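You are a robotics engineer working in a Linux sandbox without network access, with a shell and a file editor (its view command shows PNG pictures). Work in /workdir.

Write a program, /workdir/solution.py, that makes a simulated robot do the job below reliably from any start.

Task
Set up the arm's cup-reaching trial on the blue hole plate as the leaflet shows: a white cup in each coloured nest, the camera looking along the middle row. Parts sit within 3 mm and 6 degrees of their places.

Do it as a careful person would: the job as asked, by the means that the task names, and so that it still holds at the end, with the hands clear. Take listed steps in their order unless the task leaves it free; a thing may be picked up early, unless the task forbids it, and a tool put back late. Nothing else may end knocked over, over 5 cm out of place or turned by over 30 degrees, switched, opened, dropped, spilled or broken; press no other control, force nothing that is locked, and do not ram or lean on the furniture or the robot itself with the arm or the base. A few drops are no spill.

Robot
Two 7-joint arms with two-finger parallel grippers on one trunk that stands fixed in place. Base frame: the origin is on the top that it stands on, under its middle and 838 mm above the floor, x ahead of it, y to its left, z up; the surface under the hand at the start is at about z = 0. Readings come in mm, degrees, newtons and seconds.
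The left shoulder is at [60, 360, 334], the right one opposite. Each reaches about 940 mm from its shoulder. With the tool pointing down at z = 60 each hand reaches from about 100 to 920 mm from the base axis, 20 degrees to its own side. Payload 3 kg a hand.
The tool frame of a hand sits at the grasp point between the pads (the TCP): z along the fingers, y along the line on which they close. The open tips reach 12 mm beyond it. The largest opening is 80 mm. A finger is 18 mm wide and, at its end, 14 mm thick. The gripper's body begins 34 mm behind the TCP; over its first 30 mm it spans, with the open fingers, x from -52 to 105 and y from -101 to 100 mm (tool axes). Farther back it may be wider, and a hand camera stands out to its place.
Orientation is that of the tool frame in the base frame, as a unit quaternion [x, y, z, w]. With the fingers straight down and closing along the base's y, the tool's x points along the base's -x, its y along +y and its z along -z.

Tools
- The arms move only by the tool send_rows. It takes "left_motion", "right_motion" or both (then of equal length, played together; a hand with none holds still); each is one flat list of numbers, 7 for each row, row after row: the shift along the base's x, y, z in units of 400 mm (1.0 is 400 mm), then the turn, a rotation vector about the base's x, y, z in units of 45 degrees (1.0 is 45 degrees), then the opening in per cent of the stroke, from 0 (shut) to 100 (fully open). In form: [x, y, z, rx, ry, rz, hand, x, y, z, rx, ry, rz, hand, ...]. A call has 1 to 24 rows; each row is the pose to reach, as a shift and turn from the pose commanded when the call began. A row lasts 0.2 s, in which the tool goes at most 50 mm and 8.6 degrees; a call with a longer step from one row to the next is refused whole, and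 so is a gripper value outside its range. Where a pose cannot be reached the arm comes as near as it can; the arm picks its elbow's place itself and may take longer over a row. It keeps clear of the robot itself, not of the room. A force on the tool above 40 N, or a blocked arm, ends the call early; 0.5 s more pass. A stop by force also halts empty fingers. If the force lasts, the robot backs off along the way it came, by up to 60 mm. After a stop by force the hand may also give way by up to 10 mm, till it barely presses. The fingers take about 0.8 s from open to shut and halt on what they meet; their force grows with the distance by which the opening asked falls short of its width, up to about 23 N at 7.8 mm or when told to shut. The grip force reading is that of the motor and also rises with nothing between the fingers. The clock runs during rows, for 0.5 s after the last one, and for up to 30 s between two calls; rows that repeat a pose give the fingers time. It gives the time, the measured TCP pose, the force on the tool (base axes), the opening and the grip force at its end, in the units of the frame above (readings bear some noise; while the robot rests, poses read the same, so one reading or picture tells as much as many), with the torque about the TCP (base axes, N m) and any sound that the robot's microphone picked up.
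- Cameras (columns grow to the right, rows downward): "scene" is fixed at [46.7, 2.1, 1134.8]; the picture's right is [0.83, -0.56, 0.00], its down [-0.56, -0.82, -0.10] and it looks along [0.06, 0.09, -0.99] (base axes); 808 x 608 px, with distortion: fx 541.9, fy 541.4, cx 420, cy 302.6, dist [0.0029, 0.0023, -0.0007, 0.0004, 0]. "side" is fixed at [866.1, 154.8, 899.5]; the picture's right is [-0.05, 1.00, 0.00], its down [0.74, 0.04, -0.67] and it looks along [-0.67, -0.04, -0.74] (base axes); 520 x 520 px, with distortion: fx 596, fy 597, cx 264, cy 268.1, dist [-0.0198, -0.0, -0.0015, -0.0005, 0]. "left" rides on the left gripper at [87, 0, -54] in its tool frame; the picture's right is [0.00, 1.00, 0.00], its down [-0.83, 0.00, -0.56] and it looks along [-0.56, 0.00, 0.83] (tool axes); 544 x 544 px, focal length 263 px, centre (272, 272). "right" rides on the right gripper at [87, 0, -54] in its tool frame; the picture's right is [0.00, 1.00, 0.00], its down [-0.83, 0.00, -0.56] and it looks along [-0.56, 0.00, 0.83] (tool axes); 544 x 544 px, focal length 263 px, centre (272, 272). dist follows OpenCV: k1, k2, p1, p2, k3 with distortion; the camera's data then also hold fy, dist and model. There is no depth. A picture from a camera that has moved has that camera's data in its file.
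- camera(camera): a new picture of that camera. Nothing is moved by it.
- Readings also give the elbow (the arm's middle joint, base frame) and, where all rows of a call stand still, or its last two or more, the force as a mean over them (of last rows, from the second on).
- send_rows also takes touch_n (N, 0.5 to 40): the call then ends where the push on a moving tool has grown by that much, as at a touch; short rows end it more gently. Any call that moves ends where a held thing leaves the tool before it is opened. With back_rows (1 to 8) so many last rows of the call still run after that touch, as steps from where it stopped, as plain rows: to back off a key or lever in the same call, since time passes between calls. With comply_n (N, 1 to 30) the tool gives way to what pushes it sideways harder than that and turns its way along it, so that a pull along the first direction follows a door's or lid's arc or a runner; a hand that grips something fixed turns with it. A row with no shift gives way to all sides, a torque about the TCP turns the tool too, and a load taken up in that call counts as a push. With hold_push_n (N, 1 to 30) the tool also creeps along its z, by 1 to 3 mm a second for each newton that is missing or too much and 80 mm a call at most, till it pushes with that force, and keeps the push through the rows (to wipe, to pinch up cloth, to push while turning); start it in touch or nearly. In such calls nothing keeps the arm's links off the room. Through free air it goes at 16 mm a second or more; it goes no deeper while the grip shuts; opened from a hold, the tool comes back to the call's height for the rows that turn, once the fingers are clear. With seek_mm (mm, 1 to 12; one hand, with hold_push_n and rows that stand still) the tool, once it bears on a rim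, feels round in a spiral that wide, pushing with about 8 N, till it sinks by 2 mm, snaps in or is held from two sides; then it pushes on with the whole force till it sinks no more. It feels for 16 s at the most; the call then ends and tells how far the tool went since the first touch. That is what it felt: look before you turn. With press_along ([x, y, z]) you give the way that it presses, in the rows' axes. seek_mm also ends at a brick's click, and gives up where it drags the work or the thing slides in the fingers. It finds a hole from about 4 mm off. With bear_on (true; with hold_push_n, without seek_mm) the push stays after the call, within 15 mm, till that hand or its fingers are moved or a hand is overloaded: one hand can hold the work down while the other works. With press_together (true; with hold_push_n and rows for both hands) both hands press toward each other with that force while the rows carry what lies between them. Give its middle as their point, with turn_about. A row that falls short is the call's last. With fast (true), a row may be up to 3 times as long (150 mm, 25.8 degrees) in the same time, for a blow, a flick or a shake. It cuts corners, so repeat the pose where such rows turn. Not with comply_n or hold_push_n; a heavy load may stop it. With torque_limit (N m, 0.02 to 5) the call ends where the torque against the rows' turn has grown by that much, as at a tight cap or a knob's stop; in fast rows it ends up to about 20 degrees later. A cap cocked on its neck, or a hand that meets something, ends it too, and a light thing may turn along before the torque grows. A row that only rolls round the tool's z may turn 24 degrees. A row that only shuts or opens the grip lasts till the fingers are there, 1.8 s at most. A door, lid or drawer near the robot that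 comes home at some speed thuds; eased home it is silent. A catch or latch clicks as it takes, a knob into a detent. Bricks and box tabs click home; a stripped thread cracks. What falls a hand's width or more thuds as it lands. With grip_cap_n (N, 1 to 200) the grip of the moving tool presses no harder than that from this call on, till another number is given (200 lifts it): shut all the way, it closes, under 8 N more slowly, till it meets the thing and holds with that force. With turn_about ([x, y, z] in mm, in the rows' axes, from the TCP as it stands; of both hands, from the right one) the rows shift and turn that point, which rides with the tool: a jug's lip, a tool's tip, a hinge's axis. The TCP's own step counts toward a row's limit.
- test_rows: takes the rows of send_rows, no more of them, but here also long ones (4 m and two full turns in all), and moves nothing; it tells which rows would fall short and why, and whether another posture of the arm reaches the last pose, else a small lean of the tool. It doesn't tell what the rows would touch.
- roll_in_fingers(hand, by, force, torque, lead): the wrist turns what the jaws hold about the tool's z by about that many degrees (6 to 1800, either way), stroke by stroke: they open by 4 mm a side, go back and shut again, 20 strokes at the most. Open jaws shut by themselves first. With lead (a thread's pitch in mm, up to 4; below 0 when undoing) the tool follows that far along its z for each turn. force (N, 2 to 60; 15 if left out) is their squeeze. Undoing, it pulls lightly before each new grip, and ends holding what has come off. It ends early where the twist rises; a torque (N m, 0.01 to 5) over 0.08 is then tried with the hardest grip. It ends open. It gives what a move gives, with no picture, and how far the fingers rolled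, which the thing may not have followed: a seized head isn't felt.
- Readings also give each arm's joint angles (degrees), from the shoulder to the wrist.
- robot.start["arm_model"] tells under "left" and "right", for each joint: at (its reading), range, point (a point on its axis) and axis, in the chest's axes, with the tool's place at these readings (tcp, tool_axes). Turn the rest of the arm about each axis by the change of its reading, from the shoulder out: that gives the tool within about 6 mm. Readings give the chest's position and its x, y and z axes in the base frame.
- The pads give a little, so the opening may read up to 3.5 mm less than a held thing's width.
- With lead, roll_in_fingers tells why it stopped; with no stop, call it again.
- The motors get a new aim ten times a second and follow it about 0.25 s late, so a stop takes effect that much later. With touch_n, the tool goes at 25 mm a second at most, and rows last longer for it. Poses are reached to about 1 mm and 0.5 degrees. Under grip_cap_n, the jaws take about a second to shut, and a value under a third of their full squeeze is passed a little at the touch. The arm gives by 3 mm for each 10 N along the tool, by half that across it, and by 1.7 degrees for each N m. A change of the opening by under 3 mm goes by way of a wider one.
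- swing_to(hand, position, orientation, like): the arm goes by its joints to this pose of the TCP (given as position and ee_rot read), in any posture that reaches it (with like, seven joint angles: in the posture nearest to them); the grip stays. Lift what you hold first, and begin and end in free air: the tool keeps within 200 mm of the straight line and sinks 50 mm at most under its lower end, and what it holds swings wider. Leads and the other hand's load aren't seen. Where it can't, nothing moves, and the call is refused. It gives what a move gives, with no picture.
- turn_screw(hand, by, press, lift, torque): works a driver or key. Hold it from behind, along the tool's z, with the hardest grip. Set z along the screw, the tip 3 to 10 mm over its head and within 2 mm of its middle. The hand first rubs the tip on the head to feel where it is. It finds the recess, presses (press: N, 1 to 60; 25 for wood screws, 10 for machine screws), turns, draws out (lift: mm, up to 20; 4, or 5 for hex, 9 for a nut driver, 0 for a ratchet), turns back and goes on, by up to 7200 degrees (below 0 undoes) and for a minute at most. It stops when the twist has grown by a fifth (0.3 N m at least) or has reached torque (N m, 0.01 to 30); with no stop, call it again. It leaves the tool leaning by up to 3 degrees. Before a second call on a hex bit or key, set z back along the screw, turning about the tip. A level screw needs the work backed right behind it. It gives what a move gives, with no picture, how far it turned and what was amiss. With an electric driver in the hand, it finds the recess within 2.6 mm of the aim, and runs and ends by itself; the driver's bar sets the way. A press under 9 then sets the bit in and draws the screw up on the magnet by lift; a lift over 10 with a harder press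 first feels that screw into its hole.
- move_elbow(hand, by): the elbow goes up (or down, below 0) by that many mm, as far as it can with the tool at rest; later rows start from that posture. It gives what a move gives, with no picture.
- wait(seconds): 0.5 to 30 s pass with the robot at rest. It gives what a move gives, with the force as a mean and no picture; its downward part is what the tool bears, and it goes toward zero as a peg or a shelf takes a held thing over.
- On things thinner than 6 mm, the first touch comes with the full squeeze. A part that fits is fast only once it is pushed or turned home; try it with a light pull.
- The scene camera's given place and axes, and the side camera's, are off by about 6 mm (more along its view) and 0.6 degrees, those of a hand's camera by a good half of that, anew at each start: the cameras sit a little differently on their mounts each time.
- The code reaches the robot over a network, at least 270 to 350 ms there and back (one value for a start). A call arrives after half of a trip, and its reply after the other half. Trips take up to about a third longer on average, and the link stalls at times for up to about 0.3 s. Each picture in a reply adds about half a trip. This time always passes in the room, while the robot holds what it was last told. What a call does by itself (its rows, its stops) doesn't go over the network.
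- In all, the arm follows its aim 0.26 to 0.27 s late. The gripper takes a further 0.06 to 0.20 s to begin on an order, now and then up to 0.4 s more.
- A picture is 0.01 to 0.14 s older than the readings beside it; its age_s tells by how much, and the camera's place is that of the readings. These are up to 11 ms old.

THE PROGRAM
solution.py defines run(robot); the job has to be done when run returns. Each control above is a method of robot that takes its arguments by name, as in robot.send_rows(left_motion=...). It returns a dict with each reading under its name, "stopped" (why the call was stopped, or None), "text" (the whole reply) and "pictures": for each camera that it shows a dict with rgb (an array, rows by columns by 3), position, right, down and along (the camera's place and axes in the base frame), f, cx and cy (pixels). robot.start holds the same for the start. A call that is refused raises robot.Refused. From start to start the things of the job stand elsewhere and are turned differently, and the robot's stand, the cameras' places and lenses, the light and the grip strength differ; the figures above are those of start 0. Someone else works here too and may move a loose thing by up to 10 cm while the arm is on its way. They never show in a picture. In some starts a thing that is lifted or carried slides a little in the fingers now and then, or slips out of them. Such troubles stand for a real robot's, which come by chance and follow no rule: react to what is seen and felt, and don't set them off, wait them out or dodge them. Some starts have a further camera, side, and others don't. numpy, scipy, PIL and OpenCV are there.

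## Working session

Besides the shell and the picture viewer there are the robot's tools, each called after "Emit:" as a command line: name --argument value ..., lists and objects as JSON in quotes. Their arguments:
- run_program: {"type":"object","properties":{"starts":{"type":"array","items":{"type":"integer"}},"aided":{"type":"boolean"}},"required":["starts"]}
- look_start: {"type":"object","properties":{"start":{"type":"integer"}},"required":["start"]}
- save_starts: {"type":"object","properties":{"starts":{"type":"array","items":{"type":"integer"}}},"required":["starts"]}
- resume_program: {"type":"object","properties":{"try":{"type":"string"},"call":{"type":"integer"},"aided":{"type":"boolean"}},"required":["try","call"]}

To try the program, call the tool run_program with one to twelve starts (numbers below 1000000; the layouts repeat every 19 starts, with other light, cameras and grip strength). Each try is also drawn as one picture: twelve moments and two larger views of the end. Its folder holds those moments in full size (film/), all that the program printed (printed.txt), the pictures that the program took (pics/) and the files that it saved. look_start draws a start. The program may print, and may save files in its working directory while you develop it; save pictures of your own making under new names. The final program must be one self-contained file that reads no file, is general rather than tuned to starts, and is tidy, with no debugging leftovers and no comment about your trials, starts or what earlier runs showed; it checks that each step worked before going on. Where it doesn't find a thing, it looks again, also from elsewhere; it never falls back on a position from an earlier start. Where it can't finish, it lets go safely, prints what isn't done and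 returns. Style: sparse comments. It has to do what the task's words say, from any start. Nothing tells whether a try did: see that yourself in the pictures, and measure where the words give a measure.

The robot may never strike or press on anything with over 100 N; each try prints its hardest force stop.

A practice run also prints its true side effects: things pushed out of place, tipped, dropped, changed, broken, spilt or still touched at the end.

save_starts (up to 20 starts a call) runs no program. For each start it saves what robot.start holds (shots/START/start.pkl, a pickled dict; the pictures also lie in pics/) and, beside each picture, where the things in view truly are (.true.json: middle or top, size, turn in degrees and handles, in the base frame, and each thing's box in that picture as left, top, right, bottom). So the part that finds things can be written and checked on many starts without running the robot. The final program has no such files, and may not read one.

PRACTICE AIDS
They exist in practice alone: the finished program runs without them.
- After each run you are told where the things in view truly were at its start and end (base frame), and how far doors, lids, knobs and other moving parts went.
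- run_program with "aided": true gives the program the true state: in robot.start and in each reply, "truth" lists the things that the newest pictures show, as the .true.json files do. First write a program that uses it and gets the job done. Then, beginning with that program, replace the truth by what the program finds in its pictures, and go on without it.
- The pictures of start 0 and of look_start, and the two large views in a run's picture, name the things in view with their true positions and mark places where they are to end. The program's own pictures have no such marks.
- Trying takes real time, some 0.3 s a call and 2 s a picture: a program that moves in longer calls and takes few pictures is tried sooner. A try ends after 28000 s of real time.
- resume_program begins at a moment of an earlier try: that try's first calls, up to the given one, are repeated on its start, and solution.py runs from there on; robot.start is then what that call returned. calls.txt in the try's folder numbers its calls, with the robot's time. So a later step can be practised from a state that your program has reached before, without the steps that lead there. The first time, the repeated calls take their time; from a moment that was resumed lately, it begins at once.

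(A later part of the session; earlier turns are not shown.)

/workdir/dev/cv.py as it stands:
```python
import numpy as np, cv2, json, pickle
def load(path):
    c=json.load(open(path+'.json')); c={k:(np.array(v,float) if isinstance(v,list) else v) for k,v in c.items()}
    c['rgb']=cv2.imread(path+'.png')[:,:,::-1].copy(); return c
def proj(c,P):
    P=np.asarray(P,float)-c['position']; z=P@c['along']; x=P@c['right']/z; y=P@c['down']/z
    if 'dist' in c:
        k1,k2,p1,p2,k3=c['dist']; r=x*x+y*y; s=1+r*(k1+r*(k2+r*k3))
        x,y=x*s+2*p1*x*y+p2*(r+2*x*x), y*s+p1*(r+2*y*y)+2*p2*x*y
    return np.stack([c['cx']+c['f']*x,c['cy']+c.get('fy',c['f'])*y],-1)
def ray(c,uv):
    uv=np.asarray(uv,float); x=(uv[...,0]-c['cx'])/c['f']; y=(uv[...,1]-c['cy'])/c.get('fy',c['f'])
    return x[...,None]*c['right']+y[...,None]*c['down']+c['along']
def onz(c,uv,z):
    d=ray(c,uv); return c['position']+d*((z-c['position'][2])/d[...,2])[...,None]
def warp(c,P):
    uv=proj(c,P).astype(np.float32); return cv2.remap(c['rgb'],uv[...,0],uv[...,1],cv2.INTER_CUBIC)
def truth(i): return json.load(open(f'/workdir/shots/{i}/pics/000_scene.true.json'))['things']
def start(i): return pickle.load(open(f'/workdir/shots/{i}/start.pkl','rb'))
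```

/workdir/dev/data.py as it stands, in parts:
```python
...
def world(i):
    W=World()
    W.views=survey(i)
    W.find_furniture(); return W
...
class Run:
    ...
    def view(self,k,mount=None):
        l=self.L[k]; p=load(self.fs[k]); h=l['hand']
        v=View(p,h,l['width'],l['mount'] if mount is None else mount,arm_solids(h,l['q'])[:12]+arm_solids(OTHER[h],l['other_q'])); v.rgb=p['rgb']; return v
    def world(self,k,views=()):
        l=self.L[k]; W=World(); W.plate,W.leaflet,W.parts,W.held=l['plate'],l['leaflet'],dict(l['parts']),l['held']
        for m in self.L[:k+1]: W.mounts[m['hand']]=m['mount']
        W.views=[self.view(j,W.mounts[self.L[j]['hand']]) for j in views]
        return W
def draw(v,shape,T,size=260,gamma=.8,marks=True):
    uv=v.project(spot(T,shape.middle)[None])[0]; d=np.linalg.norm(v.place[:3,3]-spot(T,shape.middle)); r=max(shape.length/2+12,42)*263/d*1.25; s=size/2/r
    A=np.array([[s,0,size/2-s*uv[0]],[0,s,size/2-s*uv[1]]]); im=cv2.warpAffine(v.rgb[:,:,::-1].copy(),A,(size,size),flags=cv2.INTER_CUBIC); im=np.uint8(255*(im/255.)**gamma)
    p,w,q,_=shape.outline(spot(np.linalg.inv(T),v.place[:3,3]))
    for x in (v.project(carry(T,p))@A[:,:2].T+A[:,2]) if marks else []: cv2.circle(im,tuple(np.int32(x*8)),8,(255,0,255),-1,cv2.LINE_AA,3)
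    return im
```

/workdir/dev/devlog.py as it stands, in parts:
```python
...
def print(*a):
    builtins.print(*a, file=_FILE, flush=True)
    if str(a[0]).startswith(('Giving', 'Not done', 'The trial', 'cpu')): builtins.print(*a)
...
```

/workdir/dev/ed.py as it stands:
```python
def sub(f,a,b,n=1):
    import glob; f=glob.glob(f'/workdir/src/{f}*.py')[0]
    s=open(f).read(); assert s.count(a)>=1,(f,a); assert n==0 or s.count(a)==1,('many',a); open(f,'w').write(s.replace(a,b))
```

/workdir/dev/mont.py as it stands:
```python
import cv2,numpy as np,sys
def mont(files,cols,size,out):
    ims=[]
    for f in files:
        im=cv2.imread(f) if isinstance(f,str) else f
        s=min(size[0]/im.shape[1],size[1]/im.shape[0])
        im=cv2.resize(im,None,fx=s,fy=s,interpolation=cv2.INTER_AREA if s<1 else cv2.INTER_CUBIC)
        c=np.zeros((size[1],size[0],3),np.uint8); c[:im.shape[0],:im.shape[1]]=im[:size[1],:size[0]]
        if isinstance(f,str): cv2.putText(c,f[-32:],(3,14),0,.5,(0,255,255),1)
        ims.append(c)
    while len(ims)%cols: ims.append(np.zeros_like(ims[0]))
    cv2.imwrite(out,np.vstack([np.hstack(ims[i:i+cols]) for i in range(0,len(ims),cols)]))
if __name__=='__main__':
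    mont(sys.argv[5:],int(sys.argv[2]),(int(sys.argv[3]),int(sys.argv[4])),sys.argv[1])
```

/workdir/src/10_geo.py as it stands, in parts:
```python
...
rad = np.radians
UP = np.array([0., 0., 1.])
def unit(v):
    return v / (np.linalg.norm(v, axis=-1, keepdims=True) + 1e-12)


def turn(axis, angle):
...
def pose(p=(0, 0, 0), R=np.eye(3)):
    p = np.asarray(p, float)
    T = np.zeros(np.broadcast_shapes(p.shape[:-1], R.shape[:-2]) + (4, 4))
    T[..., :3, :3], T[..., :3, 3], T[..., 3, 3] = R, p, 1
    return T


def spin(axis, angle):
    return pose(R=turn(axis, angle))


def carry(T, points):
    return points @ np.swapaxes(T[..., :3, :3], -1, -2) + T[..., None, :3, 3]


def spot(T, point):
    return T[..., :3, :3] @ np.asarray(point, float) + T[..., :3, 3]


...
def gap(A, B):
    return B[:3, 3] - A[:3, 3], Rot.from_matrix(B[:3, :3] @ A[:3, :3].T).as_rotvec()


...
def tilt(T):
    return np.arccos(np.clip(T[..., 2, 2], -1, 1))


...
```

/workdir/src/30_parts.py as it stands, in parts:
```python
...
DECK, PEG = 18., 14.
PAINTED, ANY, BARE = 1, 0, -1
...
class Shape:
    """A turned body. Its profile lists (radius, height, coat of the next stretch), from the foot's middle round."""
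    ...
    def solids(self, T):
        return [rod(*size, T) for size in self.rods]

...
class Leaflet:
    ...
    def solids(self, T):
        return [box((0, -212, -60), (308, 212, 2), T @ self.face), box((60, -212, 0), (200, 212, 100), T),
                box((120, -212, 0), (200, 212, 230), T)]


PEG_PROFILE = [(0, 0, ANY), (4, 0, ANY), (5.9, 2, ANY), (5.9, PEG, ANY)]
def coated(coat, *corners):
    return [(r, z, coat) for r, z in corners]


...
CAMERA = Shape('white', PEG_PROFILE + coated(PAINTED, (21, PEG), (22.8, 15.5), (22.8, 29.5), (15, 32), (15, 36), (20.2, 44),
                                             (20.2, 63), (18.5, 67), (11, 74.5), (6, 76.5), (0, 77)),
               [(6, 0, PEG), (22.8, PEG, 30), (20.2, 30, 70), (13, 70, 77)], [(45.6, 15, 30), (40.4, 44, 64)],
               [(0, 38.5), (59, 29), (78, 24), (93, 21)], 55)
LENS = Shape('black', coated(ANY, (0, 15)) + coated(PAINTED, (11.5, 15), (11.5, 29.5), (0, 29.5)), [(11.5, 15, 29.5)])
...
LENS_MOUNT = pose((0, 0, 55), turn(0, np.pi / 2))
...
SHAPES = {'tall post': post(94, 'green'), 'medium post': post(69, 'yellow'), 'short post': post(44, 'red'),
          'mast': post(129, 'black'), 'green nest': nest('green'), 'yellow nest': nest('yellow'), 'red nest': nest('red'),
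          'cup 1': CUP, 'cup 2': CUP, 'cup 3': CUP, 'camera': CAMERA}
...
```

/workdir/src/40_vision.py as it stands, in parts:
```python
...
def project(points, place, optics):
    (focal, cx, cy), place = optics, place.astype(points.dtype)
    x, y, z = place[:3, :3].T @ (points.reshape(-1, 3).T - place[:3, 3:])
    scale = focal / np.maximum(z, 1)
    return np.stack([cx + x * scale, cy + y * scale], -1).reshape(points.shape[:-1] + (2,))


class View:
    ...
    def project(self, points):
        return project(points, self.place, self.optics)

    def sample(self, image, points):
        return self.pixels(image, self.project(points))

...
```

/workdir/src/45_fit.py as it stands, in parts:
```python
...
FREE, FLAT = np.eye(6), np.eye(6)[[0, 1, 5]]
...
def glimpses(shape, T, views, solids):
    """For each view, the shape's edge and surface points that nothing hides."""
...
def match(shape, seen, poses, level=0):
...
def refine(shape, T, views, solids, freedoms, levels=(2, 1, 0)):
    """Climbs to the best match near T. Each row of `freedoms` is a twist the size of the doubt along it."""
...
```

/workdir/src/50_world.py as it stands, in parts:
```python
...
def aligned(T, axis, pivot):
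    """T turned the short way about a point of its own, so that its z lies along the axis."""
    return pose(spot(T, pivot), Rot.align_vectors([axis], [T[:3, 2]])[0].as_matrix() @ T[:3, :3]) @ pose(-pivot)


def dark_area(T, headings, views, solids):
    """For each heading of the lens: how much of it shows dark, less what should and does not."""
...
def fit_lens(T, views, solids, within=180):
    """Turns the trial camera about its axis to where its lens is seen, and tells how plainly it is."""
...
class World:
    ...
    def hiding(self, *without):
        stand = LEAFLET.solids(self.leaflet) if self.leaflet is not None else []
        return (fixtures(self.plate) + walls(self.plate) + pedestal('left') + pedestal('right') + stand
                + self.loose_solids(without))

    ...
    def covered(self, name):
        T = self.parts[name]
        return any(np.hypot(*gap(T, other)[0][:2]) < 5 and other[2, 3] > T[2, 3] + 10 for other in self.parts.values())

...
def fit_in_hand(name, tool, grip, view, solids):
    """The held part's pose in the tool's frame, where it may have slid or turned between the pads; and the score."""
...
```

```bash
cd /workdir; cat >> dev/data.py <<'EOF'
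NAMES={'tall post':'tall post','medium post':'medium post','short post':'short post','camera mast':'mast','green cup nest':'green nest','yellow cup nest':'yellow nest','red cup nest':'red nest','white trial camera':'camera','white trial cup':'cup 1'}
def true_of(l,name,near):
    c=[t for t in (l['truth'] or []) if SHAPES.get(NAMES.get(t['name'])) is SHAPES[name]]
    return min(c,key=lambda t:np.linalg.norm(np.array(t['centre'])-near)) if c else None
def mid(name,T): return spot(T,SHAPES[name].middle+((0,-3.3,0) if name=='camera' else 0))
EOF
cat > dev/u6.py <<'EOF'
from data import *
R=Run('015_start0')
print(R.L[12]['truth'][:2])
ims=[]
for k,l in enumerate(R.L):
    if l['held']=='short post':
        n=l['held']; W=R.world(k); v=R.view(k); g,s=fit_in_hand(n,l['tool'],l['grip'],v,W.hiding()); T=l['tool']@g; t=true_of(l,n,mid(n,T))
        print(k,l['width'],'prior',mid(n,l['tool']@l['grip']),np.degrees(tilt(l['tool']@l['grip'])).round(),'fit',mid(n,T),np.degrees(tilt(T)).round(),round(s,2),'true',t and (t['centre'],t['tilt']))
        ims.append(draw(v,SHAPES[n],T,370))
mont(ims,4,(370,370),'/workdir/dev/m1.png')
EOF
export OMP_NUM_THREADS=1 OPENBLAS_NUM_THREADS=1; python3 dev/u6.py; grep -n "MOVE short" runs/015_start0/log.txt
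```

```text
[{'name': 'short post', 'centre': [416.0, 66.0, 22.0], 'size': [26.0, 26.0, 44.0], 'yaw': -50.0, 'tilt': 0, 'foot_top_z': [0.0, 44.0]}, {'name': 'red cup nest', 'centre': [298.0, 400.0, 15.0], 'size': [52.0, 52.0, 29.0], 'yaw': 6.0, 'tilt': 0, 'foot_top_z': [0.0, 29.0]}]
29 24.9 prior [ 309.78 -315.02   72.55] 90.0 fit [ 310.06 -315.01   70.62] 91.0 0.4 true ([309.0, -315.0, 72.0], 90)
32 25.0 prior [254.3    5.28  86.29] 0.0 fit [258.23   1.39  82.76] 11.0 0.47 true ([255.0, 5.0, 83.0], 0)
33 24.9 prior [254.92   4.74  85.94] 0.0 fit [255.38   5.53  84.72] 1.0 0.45 true ([258.0, 10.0, 86.0], 14)
34 24.9 prior [254.2    5.3   86.27] 0.0 fit [246.56   7.31 101.05] 21.0 0.41 true ([244.0, 8.0, 90.0], 32)
55 25.2 prior [ 310.64 -315.43   73.2 ] 90.0 fit [ 310.   -315.43   72.68] 92.0 0.48 true ([310.0, -315.0, 72.0], 91)
58 25.4 prior [254.45   4.93  85.82] 0.0 fit [255.65   9.37  86.82] 12.0 0.43 true ([255.0, 5.0, 87.0], 0)
59 24.7 prior [254.93   4.72  85.93] 0.0 fit [254.4    4.42  84.35] 1.0 0.48 true ([249.0, 1.0, 88.0], 21)
60 24.5 prior [255.17   4.94  85.48] 0.0 fit [255.01   5.13  80.03] 0.0 0.49 true ([262.0, -2.0, 91.0], 31)
103:MOVE short post left 1.5 to [255.   5.   4.] 24 hold [ 0.  0. 40.] 10.0 open 40
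144:MOVE short post right 4.5 to [ 288. -315.   13.] 2 hold [-7.  0. 42.] 70.0 open 40
167:MOVE short post right 6.4 to [255.   5.   4.] 24 hold [-3.  0. 42.] 60.0 open 40
271:MOVE short post left 2.8 to [ 288. -315.   13.] 2 hold [-7. -0. 29.] 90.0 open 40
295:MOVE short post left 6.2 to [255.   5.   4.] 24 hold [-3.  0. 42.] 60.0 open 40
```

View /workdir/dev/m1.png

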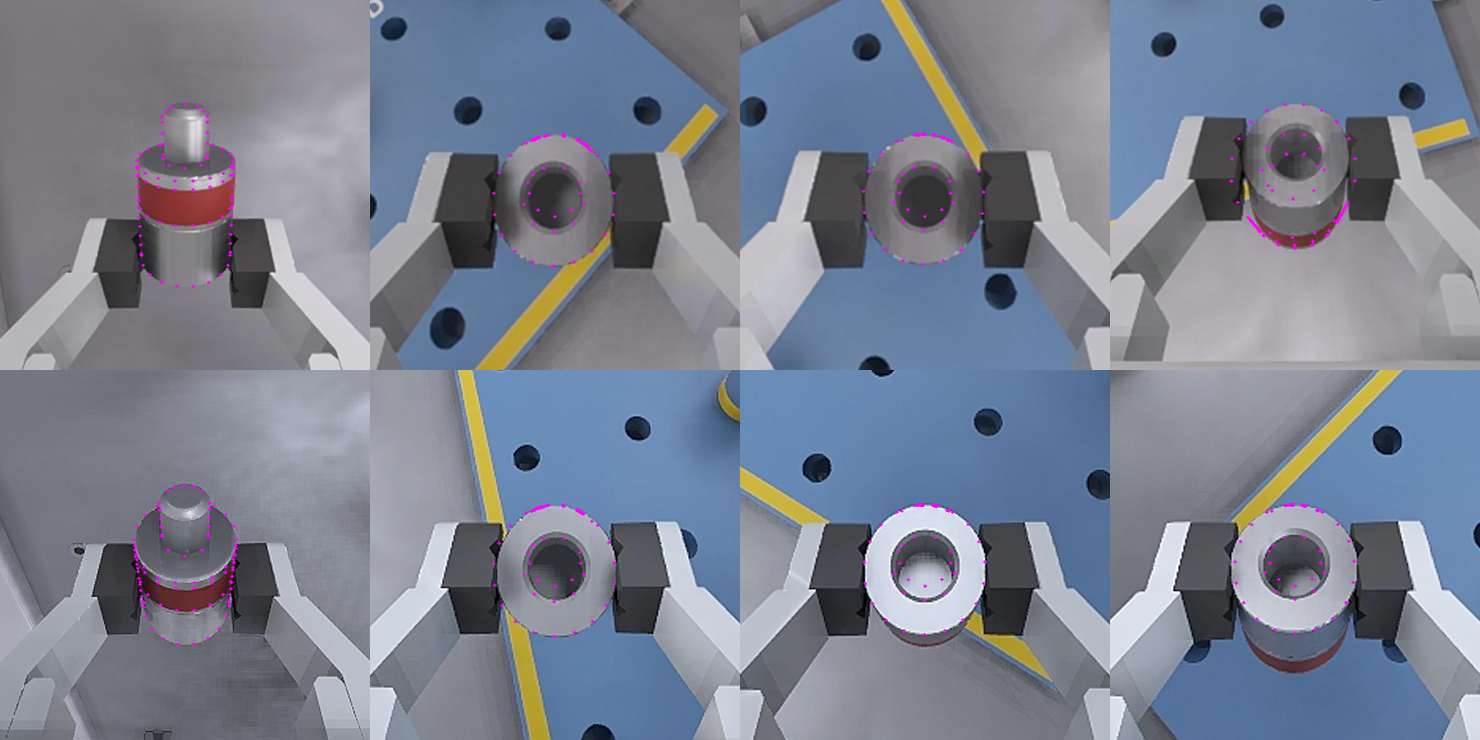

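```bash
cd /workdir; cat > dev/u7.py <<'EOF'
from data import *
rows=[]
for d in sorted(glob.glob('/workdir/runs/'+sys.argv[1])):
    R=Run(os.path.basename(d))
    for k,l in enumerate(R.L):
        n=l['held']
        if not n: continue
        W=R.world(k); v=R.view(k,W.mounts[l['hand']]); t0=time.time(); g,s=fit_in_hand(n,l['tool'],l['grip'],v,W.hiding()); P,T=l['tool']@l['grip'],l['tool']@g; t=true_of(l,n,mid(n,T))
        if not t: continue
        # errors in the heading frame of the tool: along the pads (x), across (y), up
        y=unit(l['tool'][:3,1]*(1,1,0)); x=np.cross(UP,y); B=np.array([x,y,UP]); c=np.array(t['centre'])
        rows.append((n.split()[-1] if 'cup' not in n else 'cup',d[-11:],k,np.degrees(np.arccos(np.clip(-np.linalg.inv(l['grip'])[2,2],-1,1))),B@(mid(n,P)-c),np.degrees(tilt(P))-t['tilt'],B@(mid(n,T)-c),np.degrees(tilt(T))-t['tilt'],s,time.time()-t0))
for kind in ('post','mast','nest','cup','camera'):
    r=[x for x in rows if x[0]==kind]
    if not r: continue
    a=np.array([[*x[4],x[5],*x[6],x[7]] for x in r]); good=np.abs(a).max(1)<6
    print(kind,len(r),'prior mean',a[good,:4].mean(0).round(1),'sd',a[good,:4].std(0).round(1),'| fit mean',a[good,4:].mean(0).round(1),'sd',a[good,4:].std(0).round(1),'score',np.round([min(x[8] for x in r),np.median([x[8] for x in r])],2),'t',round(np.mean([x[9] for x in r]),1))
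    for x in r:
        if max(np.abs(x[4]).max(),np.abs(x[6]).max())>2.2 or max(abs(x[5]),abs(x[7]))>3.5: print('    ',x[1],x[2],f'p{x[3]:.0f}',x[4].round(1),round(x[5]),'|',x[6].round(1),round(x[7]),round(x[8],2))
EOF
export OMP_NUM_THREADS=1 OPENBLAS_NUM_THREADS=1; python3 dev/u7.py '015*'
```

```text
post 27 prior mean [-0.   0.   0.2  0.1] sd [0.6 0.4 0.5 0.3] | fit mean [-0.7  0.  -0.5  0.6] sd [0.8 0.4 0.7 0.4] score [0.34 0.5 ] t 0.1
     /015_start0 32 p60 [-0.7  0.3  3.3] 0 | [ 4.8  0.3 -0.2] 11 0.47
     /015_start0 33 p49 [ 6.1  0.  -0.1] -14 | [ 5.2  0.  -1.3] -13 0.45
     /015_start0 34 p50 [10.6 -0.  -3.7] -32 | [ 2.7  0.  11.1] -11 0.41
     /015_start0 58 p60 [-0.2 -0.5 -1.2] 0 | [ 4.4 -0.5 -0.2] 12 0.43
     /015_start0 59 p48 [ 7.  -0.3 -2.1] -21 | [ 6.4 -0.3 -3.6] -20 0.48
     /015_start0 60 p49 [ 9.7  0.1 -5.5] -31 | [ 10.    0.1 -11. ] -31 0.49
     /015_start4 16 p0 [ 0.   0.8 -0.5] 0 | [-2.3  0.8 -2.2] 1 0.53
mast 5 prior mean [-0.2  0.2 -0.3  0.3] sd [0.5 0.2 0.5 0.1] | fit mean [-1.5  0.2 -1.3  0.5] sd [0.9 0.2 0.7 0.2] score [0.47 0.57] t 0.0
     015_start16 22 p0 [-1.1  0.2 -1. ] 0 | [-2.8  0.2 -1.8] 1 0.47
nest 15 prior mean [-0.2 -0.1  0.  -0.6] sd [0.8 0.3 0.4 0.8] | fit mean [-0.5 -0.1 -0.4  0.4] sd [0.5 0.3 0.6 0.7] score [0.49 0.56] t 0.0
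cup 13 prior mean [-0.5 -0.1 -0.1  0.2] sd [1.  0.5 0.3 0.1] | fit mean [-0.9 -0.1  0.4  1.1] sd [0.4 0.5 0.7 0.5] score [0.31 0.41] t 0.1
     /015_start3 38 p30 [-2.3  0.4 -0.2] 0 | [-1.2  0.4  0.9] 2 0.47
     /015_start9 42 p10 [ 0.6  0.5 -0.3] 0 | [4.2 0.5 7.6] 4 0.4
camera 7 prior mean [ 0.3 -0.4  0.2 -0.4] sd [0.5 0.6 0.3 0.5] | fit mean [-0.2 -0.5  0.8  1.9] sd [1.6 0.6 0.9 1.7] score [0.23 0.29] t 0.1
     /015_start3 31 p10 [ 0.9 -0.3 -0.3] -1 | [-1.7 -0.3 -1. ] 5 0.29
     /015_start7 31 p60 [ 0.7 -0.8 -0. ] -1 | [-2.4 -0.8  0.9] 0 0.25
     /015_start7 35 p10 [0.7 0.1 0.2] 0 | [ 4.6  0.1 -5.3] 17 0.27
     /015_start9 32 p40 [ 0.1  0.5 -0.6] -2 | [ 1.7  0.5 -7.1] -1 0.29
```

```bash
cd /workdir; cat > dev/u8.py <<'EOF'
from data import *
ims=[]
for d in sorted(glob.glob('/workdir/runs/015*')):
    R=Run(os.path.basename(d))
    for k,l in enumerate(R.L):
        n='camera'
        if n not in l['parts'] and l['held']!=n: continue
        P=l['tool']@l['grip'] if l['held']==n else l['parts'][n]
        v=R.view(k); dist=np.linalg.norm(v.place[:3,3]-spot(P,(0,0,55))); t=true_of(l,n,mid(n,P))
        if dist>200 or not t or t['tilt']>3 or v.sample(v.open,spot(P,(0,0,55))[None])[0]<1: continue
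        T=pose(P[:3,3],turn(2,rad(t['yaw']))); W=R.world(k)
        F,a=fit_lens(P,[v],W.hiding(n),25); e=(np.degrees(np.arctan2(F[1,0],F[0,0]))-t['yaw']+180)%360-180
        eye=spot(np.linalg.inv(T@pose((0,0,55))),v.place[:3,3]); az=np.degrees(np.arctan2(eye[0],-eye[1])); el=np.degrees(np.arcsin(eye[2]/dist))
        print(d[-11:],k,l['held'],f'd{dist:.0f} az{az:.0f} el{el:.0f} prior err {(np.degrees(np.arctan2(P[1,0],P[0,0]))-t["yaw"]+180)%360-180:.1f} fit err {e:.1f} area {a:.2f}')
        if d.endswith(('t3','t4','t9')):
            im=draw(v,CAMERA,T,370); uv=v.project(spot(T,CAMERA.middle)[None])[0]; dd=np.linalg.norm(v.place[:3,3]-spot(T,CAMERA.middle)); s=185/(max(CAMERA.length/2+12,42)*263/dd*1.25)
            for g in glimpses(LENS,T@LENS_MOUNT,[v],CAMERA.solids(T)):
                for x in (v.project(carry(T@LENS_MOUNT,g[2]))-uv)*s+185: cv2.circle(im,tuple(np.int32(x*8)),8,(0,255,0),-1,cv2.LINE_AA,3)
            cv2.putText(im,f'{d[-2:]} {k}',(3,14),0,.5,(0,255,255),1); ims.append(im)
mont(ims[:15],5,(370,370),'/workdir/dev/m1.png')
EOF
export OMP_NUM_THREADS=1 OPENBLAS_NUM_THREADS=1; python3 dev/u8.py
```

```text
015_start16 38 None d169 az-63 el-27 prior err 0.0 fit err -6.7 area 0.23
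015_start16 52 None d175 az142 el68 prior err -1.0 fit err 1.3 area 0.05
015_start16 56 None d182 az131 el61 prior err -1.0 fit err -2.8 area 0.10
015_start16 60 None d196 az150 el54 prior err -1.0 fit err 2.8 area -0.00
015_start16 61 None d192 az-25 el58 prior err -1.0 fit err -0.7 area 0.33
015_start16 65 None d194 az125 el57 prior err -1.0 fit err 0.3 area 0.01
/015_start3 12 None d110 az-18 el73 prior err 0.5 fit err -0.3 area 0.17
/015_start3 30 None d148 az2 el64 prior err 0.5 fit err -0.2 area 0.31
/015_start3 31 camera d101 az4 el40 prior err 3.1 fit err 0.3 area 0.31
/015_start3 32 None d147 az5 el63 prior err 3.0 fit err 2.0 area 0.23
/015_start3 33 None d164 az-11 el28 prior err 2.5 fit err 2.2 area 0.41
/015_start3 39 None d198 az71 el-1 prior err 2.5 fit err -6.1 area 0.24
/015_start3 41 cup 3 d184 az56 el16 prior err 2.5 fit err -5.2 area 0.26
/015_start3 42 None d187 az55 el19 prior err 2.5 fit err -22.5 area 0.00
/015_start4 30 None d143 az-166 el55 prior err 0.5 fit err 1.6 area 0.03
/015_start4 31 camera d94 az-166 el31 prior err 2.9 fit err -7.5 area 0.00
/015_start4 32 None d140 az-164 el58 prior err 3.0 fit err 0.3 area 0.03
/015_start4 33 None d160 az28 el44 prior err -0.6 fit err -1.3 area 0.47
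/015_start7 31 camera d121 az-177 el-37 prior err -16.8 fit err -27.2 area 0.00
/015_start7 32 None d163 az-177 el-15 prior err -17.0 fit err -25.3 area 0.00
/015_start7 33 None d168 az-9 el45 prior err -24.3 fit err 0.4 area 0.09
/015_start7 34 None d152 az-14 el67 prior err 0.2 fit err -1.4 area 0.04
/015_start7 35 camera d100 az-15 el44 prior err 0.5 fit err 0.5 area 0.44
/015_start7 36 None d150 az-16 el66 prior err 1.0 fit err 0.6 area 0.22
/015_start7 37 None d143 az-44 el39 prior err 1.1 fit err 2.2 area 0.54
/015_start9 32 camera d95 az1 el70 prior err 0.2 fit err 1.1 area 0.25
/015_start9 33 None d141 az174 el85 prior err 0.0 fit err 0.9 area 0.16
/015_start9 34 None d162 az18 el45 prior err 17.2 fit err 1.1 area 0.30
/015_start9 39 cup 1 d183 az51 el16 prior err 0.7 fit err -6.3 area 0.14
/015_start9 40 None d185 az51 el20 prior err 0.7 fit err -24.3 area 0.00
```

View /workdir/dev/m1.png

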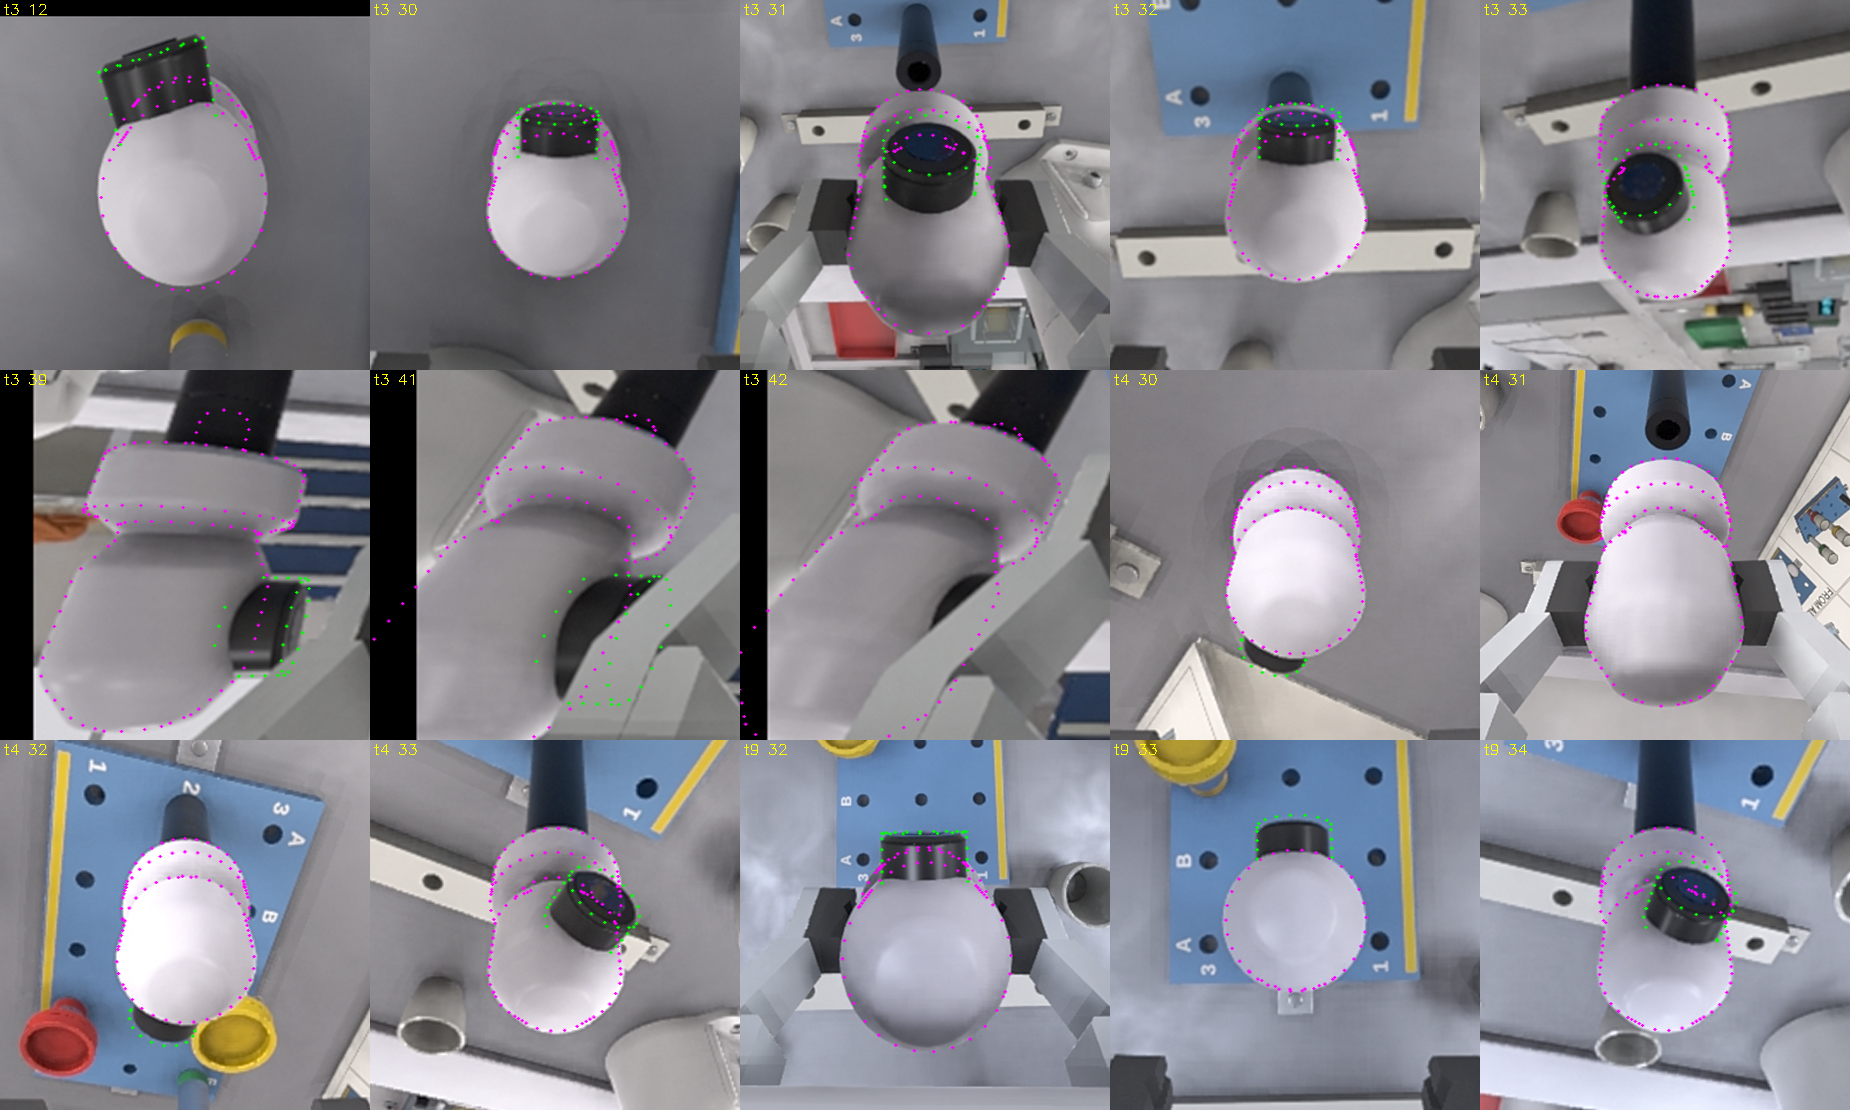

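```bash
cd /workdir; cat > dev/u9.py <<'EOF'
from data import *
import data
print([t for t in truth(1) if t['name'] in('white trial camera','white trial cup')][:2])
S=[]
for d in sorted(glob.glob('/workdir/runs/015*')):
    R=Run(os.path.basename(d)); M=R.world(len(R.L)-1).mounts
    for k,l in enumerate(R.L):
        n='camera'
        if n not in l['parts'] and l['held']!=n: continue
        P=l['tool']@l['grip'] if l['held']==n else l['parts'][n]
        dist=np.linalg.norm(spot(l['tool'],(87,0,-54))-spot(P,(0,0,55))); t=true_of(l,n,mid(n,P))
        if dist>200 or not t or t['tilt']>1.5: continue
        v=R.view(k,M[l['hand']])
        if v.sample(v.open,carry(P,CAMERA.balls[:,:3])).mean()<.8: continue
        T=pose(P[:3,3],turn(2,rad(t['yaw']))); S.append([v,T,R.world(k).hiding(n),d[-3:]+f' {k}'])
print(len(S))
def body(p): return Shape('white',PEG_PROFILE+coated(PAINTED,(p[0]-1.8,PEG),(p[0],15.5),(p[0],p[1]),(p[2],p[3]),(p[2],p[4]),(p[5],p[6]),(p[5],p[7]),(p[8],p[9]),(p[10],p[11]),(6,p[12]-.5),(0,p[12])),CAMERA.rods)
def lens(p): return Shape('black',coated(ANY,(0,15))+coated(PAINTED,(p[0],15),(p[0],p[1]),(0,p[1])),[]),pose((0,0,p[2]),turn(0,np.pi/2))
def climb(p,f,steps):
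    p=np.array(p,float); b=f(p)
    for st in steps:
        for i in range(len(p)):
            for s in (st,-st):
                while True:
                    q=p.copy(); q[i]+=s; c=f(q)
                    if c>b+2e-4: p,b=q,c
                    else: break
        print(p,round(b,3),flush=True)
    return p
def fb(p):
    sh=body(p); return np.mean([match(sh,glimpses(sh,T,[v],s+LENS.solids(T@LENS_MOUNT)),T[None])[0] for v,T,s,_ in S])
def fl(p):
    sh,m=lens(p); return np.mean([match(sh,glimpses(sh,T@m,[v],s+CAMERA.solids(T)),(T@m)[None])[0] for v,T,s,_ in S])
p=[22.8,29.5,15,32,36,20.2,44,63,18.5,67,11,74.5,77]; print(fb(p),fl([11.5,29.5,55]))
for x in S: x[1]=refine(CAMERA,x[1],[x[0]],x[2],FLAT[:2]*.7,(1,0))[0]
p=climb(p,fb,(.8,.3)); sh=body(p)
for x in S: x[1]=refine(sh,x[1],[x[0]],x[2],FLAT[:2]*.5,(0,))[0]
p=climb(p,fb,(.3,)); climb([11.5,29.5,55],fl,(.6,.2))
EOF
export OMP_NUM_THREADS=1 OPENBLAS_NUM_THREADS=1; timeout 560 python3 dev/u9.py
```

```text
[{'name': 'white trial cup', 'centre': [280.0, 196.0, 25.0], 'size': [54.0, 52.0, 50.0], 'yaw': -151.0, 'tilt': 0, 'foot_top_z': [0.0, 51.0], 'box': [280, 337, 318, 378]}, {'name': 'white trial cup', 'centre': [392.0, 320.0, 25.0], 'size': [54.0, 52.0, 50.0], 'yaw': -119.0, 'tilt': 0, 'foot_top_z': [0.0, 51.0], 'box': [203, 266, 241, 307]}]
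23
0.415112477844183 0.11017034867480717
[22.8 29.5 15.  32.  35.2 20.2 44.  64.6 18.5 67.8 11.8 74.5 77. ] 0.503
[22.8 29.2 15.  32.  34.9 20.2 43.1 64.6 18.5 67.5 12.1 74.5 77.3] 0.51
[22.8 29.2 15.  32.  34.9 20.2 43.1 64.9 18.5 67.5 12.1 74.5 77.3] 0.532
[10.9 28.3 55. ] 0.217
[10.9 28.1 55. ] 0.22
```

```bash
cd /workdir/dev; python3 - <<'EOF'
from ed import sub
sub('30',"""coated(PAINTED, (21, PEG), (22.8, 15.5), (22.8, 29.5), (15, 32), (15, 36), (20.2, 44),
                                             (20.2, 63), (18.5, 67), (11, 74.5), (6, 76.5), (0, 77)),""","""coated(PAINTED, (21, PEG), (22.8, 15.5), (22.8, 29.2), (15, 32), (15, 35), (20.2, 43),
                                             (20.2, 64.8), (18.5, 67.5), (12, 74.5), (6, 76.7), (0, 77.2)),""")
sub('30',"coated(PAINTED, (11.5, 15), (11.5, 29.5), (0, 29.5))","coated(PAINTED, (10.9, 15), (10.9, 28.1), (0, 28.1))")
EOF
cd ..; cat > dev/u10.py <<'EOF'
from data import *
out=[]
for d in sorted(glob.glob('/workdir/runs/'+sys.argv[1])):
    R=Run(os.path.basename(d)); M=R.world(len(R.L)-1).mounts
    for k,l in enumerate(R.L):
        n='camera'
        if n not in l['parts'] and l['held']!=n: continue
        P=l['tool']@l['grip'] if l['held']==n else l['parts'][n]
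        dist=np.linalg.norm(spot(l['tool'],(87,0,-54))-spot(P,(0,0,55))); t=true_of(l,n,mid(n,P))
        if dist>220 or not t or t['tilt']>1.5: continue
        v=R.view(k,M[l['hand']]); s=R.world(k).hiding(n)
        if v.sample(v.open,carry(P,CAMERA.balls[:,:3])).mean()<.8: continue
        P=aligned(P,UP,CAMERA.middle); err=lambda F:(np.degrees(np.arctan2(F[1,0],F[0,0]))-t['yaw']+180)%360-180
        T=pose(P[:3,3],turn(2,rad(t['yaw']))); eye=spot(np.linalg.inv(T@pose((0,0,55))),v.place[:3,3]); az=np.degrees(np.arctan2(eye[0],-eye[1])); el=np.degrees(np.arcsin(eye[2]/dist))
        F,a=fit_lens(P,[v],s,25); Q,sc=refine(CAMERA,F,[v],s+LENS.solids(F@LENS_MOUNT),FLAT[:2],(1,0)); G,_=fit_lens(Q,[v],s,25)
        h=rad(np.arange(-10,10.1,.5)); H=Q@spin(2,h[dark_area(Q,h,[v],s).argmax()])
        print(d[-11:],k,'held' if l['held'] else '    ',f'd{dist:.0f} az{az:4.0f} el{el:3.0f} prior {err(P):5.1f} fit {err(F):5.1f} retrack {err(G):5.1f} dark {err(H):5.1f} area {a:.2f} body {sc:.2f}',gap(P,Q)[0].round(1))
EOF
export OMP_NUM_THREADS=1 OPENBLAS_NUM_THREADS=1; python3 dev/u10.py '015*'
```

```text
015_start16 38      d167 az -63 el-27 prior   0.0 fit  -5.3 retrack  -6.9 dark  -8.3 area 0.31 body 0.44 [-0.5  0.2  0. ]
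015_start16 52      d167 az 142 el 77 prior  -1.0 fit   0.7 retrack   0.3 dark   2.2 area 0.10 body 0.66 [-0.3  0.2  0. ]
015_start16 56      d179 az 131 el 62 prior  -1.0 fit  -1.7 retrack  -0.3 dark   7.8 area 0.17 body 0.66 [ 0.4 -0.4  0. ]
015_start16 60      d193 az 150 el 55 prior  -1.0 fit   0.2 retrack   1.4 dark  -7.3 area 0.01 body 0.67 [ 0.7 -0.   0. ]
015_start16 61      d184 az -25 el 62 prior  -1.0 fit   0.1 retrack  -0.4 dark   1.1 area 0.34 body 0.54 [0.4 0.3 0. ]
015_start16 65      d187 az 125 el 60 prior  -1.0 fit  -0.6 retrack  -0.7 dark   8.9 area 0.06 body 0.70 [0.7 0.  0. ]
015_start16 70      d214 az  95 el 49 prior  -1.0 fit  -1.6 retrack  -1.6 dark  -1.6 area 0.18 body 0.59 [0.3 0.  0. ]
/015_start3 12      d115 az -19 el 67 prior   0.5 fit  -0.5 retrack  -1.5 dark  -1.0 area 0.21 body 0.57 [0.4 1.1 0. ]
/015_start3 30      d152 az   2 el 61 prior   0.5 fit  -0.5 retrack   0.9 dark  -3.5 area 0.33 body 0.56 [0.6 1.5 0. ]
/015_start3 31 held d103 az   3 el 39 prior   3.1 fit  -0.5 retrack  -0.9 dark   0.5 area 0.37 body 0.38 [0.2 0.5 0. ]
/015_start3 32      d151 az   4 el 61 prior   3.0 fit   1.5 retrack   1.5 dark   2.5 area 0.24 body 0.54 [0.  0.4 0. ]
/015_start3 33      d169 az -11 el 27 prior   2.5 fit   2.1 retrack   1.1 dark   3.6 area 0.43 body 0.44 [0.4 0.8 0. ]
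/015_start3 39      d202 az  71 el -1 prior   2.5 fit  -7.2 retrack  -8.7 dark -16.7 area 0.26 body 0.44 [-0.4  0.3  0. ]
/015_start3 52      d210 az-155 el 76 prior   2.5 fit   1.6 retrack   1.3 dark   4.1 area 0.12 body 0.59 [ 0.3 -0.   0. ]
/015_start3 64      d210 az-156 el 76 prior   2.5 fit   2.1 retrack   1.3 dark   4.6 area 0.14 body 0.59 [ 0.3 -0.   0. ]
/015_start4 30      d152 az-166 el 50 prior   0.5 fit   2.0 retrack  -0.0 dark   0.0 area 0.07 body 0.69 [ 0.7 -0.4  0. ]
/015_start4 31 held d102 az-165 el 28 prior   2.9 fit -11.6 retrack -34.6 dark -12.1 area 0.00 body 0.53 [-0.2 -0.2  0. ]
/015_start4 32      d149 az-164 el 53 prior   3.0 fit   0.4 retrack  -0.1 dark  -0.6 area 0.07 body 0.61 [ 0.4 -0.2  0. ]
/015_start4 33      d168 az  28 el 41 prior  -0.6 fit   0.0 retrack  -0.6 dark  -2.0 area 0.49 body 0.51 [-0.1 -0.4  0. ]
/015_start7 32      d164 az-177 el-15 prior -17.0 fit -25.3 retrack -25.3 dark -25.8 area 0.00 body 0.49 [-0.2  0.3  0. ]
/015_start7 33      d168 az  -9 el 45 prior -24.3 fit   0.2 retrack   1.3 dark   1.7 area 0.06 body 0.51 [5.  3.8 0. ]
/015_start7 34      d152 az -14 el 66 prior   0.2 fit -15.6 retrack   1.6 dark  -5.6 area 0.02 body 0.39 [3.3 3.  0. ]
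/015_start7 35 held d103 az -15 el 43 prior   0.5 fit  -0.5 retrack  -0.9 dark   0.5 area 0.45 body 0.32 [0.2 0.7 0. ]
/015_start7 36      d151 az -16 el 66 prior   1.0 fit   0.3 retrack   0.6 dark  -3.7 area 0.21 body 0.51 [-0.2 -0.2  0. ]
/015_start7 37      d143 az -44 el 39 prior   1.1 fit   1.6 retrack   0.5 dark  -1.4 area 0.50 body 0.49 [0.4 0.1 0. ]
/015_start9 33      d146 az 176 el 74 prior   0.0 fit   0.4 retrack   0.0 dark   3.9 area 0.21 body 0.59 [0.1 0.7 0. ]
/015_start9 34      d168 az  18 el 43 prior  17.2 fit   0.1 retrack   0.7 dark   2.6 area 0.32 body 0.47 [-0.1 -0.1  0. ]
```

```bash
cd /workdir; cat > dev/u11.py <<'EOF'
from data import *
kind=sys.argv[1]; S=[]
for d in sorted(glob.glob('/workdir/runs/015*')):
    R=Run(os.path.basename(d)); M=R.world(len(R.L)-1).mounts
    for k,l in enumerate(R.L):
        for n in list(l['parts'])+[l['held']]:
            if not n or kind not in n: continue
            held=l['held']==n; P=l['tool']@l['grip'] if held else l['parts'][n]
            dist=np.linalg.norm(spot(l['tool'],(87,0,-54))-spot(P,SHAPES[n].middle)); t=true_of(l,n,mid(n,P))
            if dist>170 or not t or t['tilt']>0.5 or tilt(P)>.02 or np.linalg.norm(mid(n,P)-t['centre'])>2.5: continue
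            W=R.world(k)
            if not held and W.covered(n): continue
            v=R.view(k,M[l['hand']])
            if v.sample(v.open,carry(P,SHAPES[n].balls[:,:3])).mean()<.8 or len(S)>=40: continue
            T=pose(P[:3,3]); T[:2,3]=(T[:2,3]+t['centre'][:2])/2; S.append([v,T,W.hiding(n),n])
print(len(S))
mk={'cup':lambda p,n:Shape('white',coated(PAINTED,(0,0),(p[0],0),(p[1],p[2]))+coated(ANY,(p[3],p[2]),(p[4],p[5]),(0,p[5])),[]),
    'nest':lambda p,n:Shape(SHAPES[n].paint,PEG_PROFILE+coated(PAINTED,(p[0],p[1]),(p[0],p[2]),(p[3],p[2]),(p[4],p[5]),(0,p[5])),[]),
    'post':lambda p,n:Shape(SHAPES[n].paint,PEG_PROFILE+coated(BARE,(p[0],PEG))+coated(PAINTED,(p[1],p[2]))+coated(BARE,(p[1],p[3]),(p[0],SHAPES[n].length+p[4]))+coated(ANY,(p[5],SHAPES[n].length+p[4]),(p[5],SHAPES[n].length-p[6]),(0,SHAPES[n].length-p[6])),[])}[kind]
p={'cup':[19,26.3,50,23.9,17,3],'nest':[26,14,29,23,22.3,20],'post':[13,13,16.3,26,0,6.5,16]}[kind]
def climb(p,f,steps):
    p=np.array(p,float); b=f(p)
    for st in steps:
        for i in range(len(p)):
            for s in (st,-st):
                while True:
                    q=p.copy(); q[i]+=s; c=f(q)
                    if c>b+5e-4: p,b=q,c
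                    else: break
        print(kind,p,round(b,3),flush=True)
    return p
def f(p):
    sh={n:mk(p,n) for n in {x[3] for x in S}}; return np.mean([match(sh[n],glimpses(sh[n],T,[v],s),T[None])[0] for v,T,s,n in S])
print(f(p))
for st in ((.5,.2),(.2,)):
    for x in S: x[1]=refine(mk(p,x[3]),x[1],[x[0]],x[2],FLAT[:2]*.4,(0,))[0]
    p=climb(p,f,st)
EOF
export OMP_NUM_THREADS=1 OPENBLAS_NUM_THREADS=1; (python3 dev/u11.py cup; python3 dev/u11.py nest) > /tmp/a.txt 2>&1 & python3 dev/u11.py post; wait; cat /tmp/a.txt
```

```text
40
0.41771809890912054
post [13.  13.  16.8 26.  -0.5  6.  16. ] 0.497
post [13.  13.  16.8 26.  -0.3  6.2 16. ] 0.501
post [13.  13.  16.8 26.  -0.3  6.2 16. ] 0.504
40
0.40872324488357653
cup [19.  26.8 50.  23.9 17.   3.5] 0.492
cup [18.8 26.8 50.  23.7 17.   3.5] 0.498
cup [18.8 26.8 50.  23.7 17.   3.5] 0.533
37
0.5175268498231087
nest [26.  14.  28.5 21.5 22.3 20. ] 0.627
nest [26.  14.  28.1 21.5 22.3 20. ] 0.639
nest [26.  14.  28.1 21.5 22.3 20. ] 0.664
```

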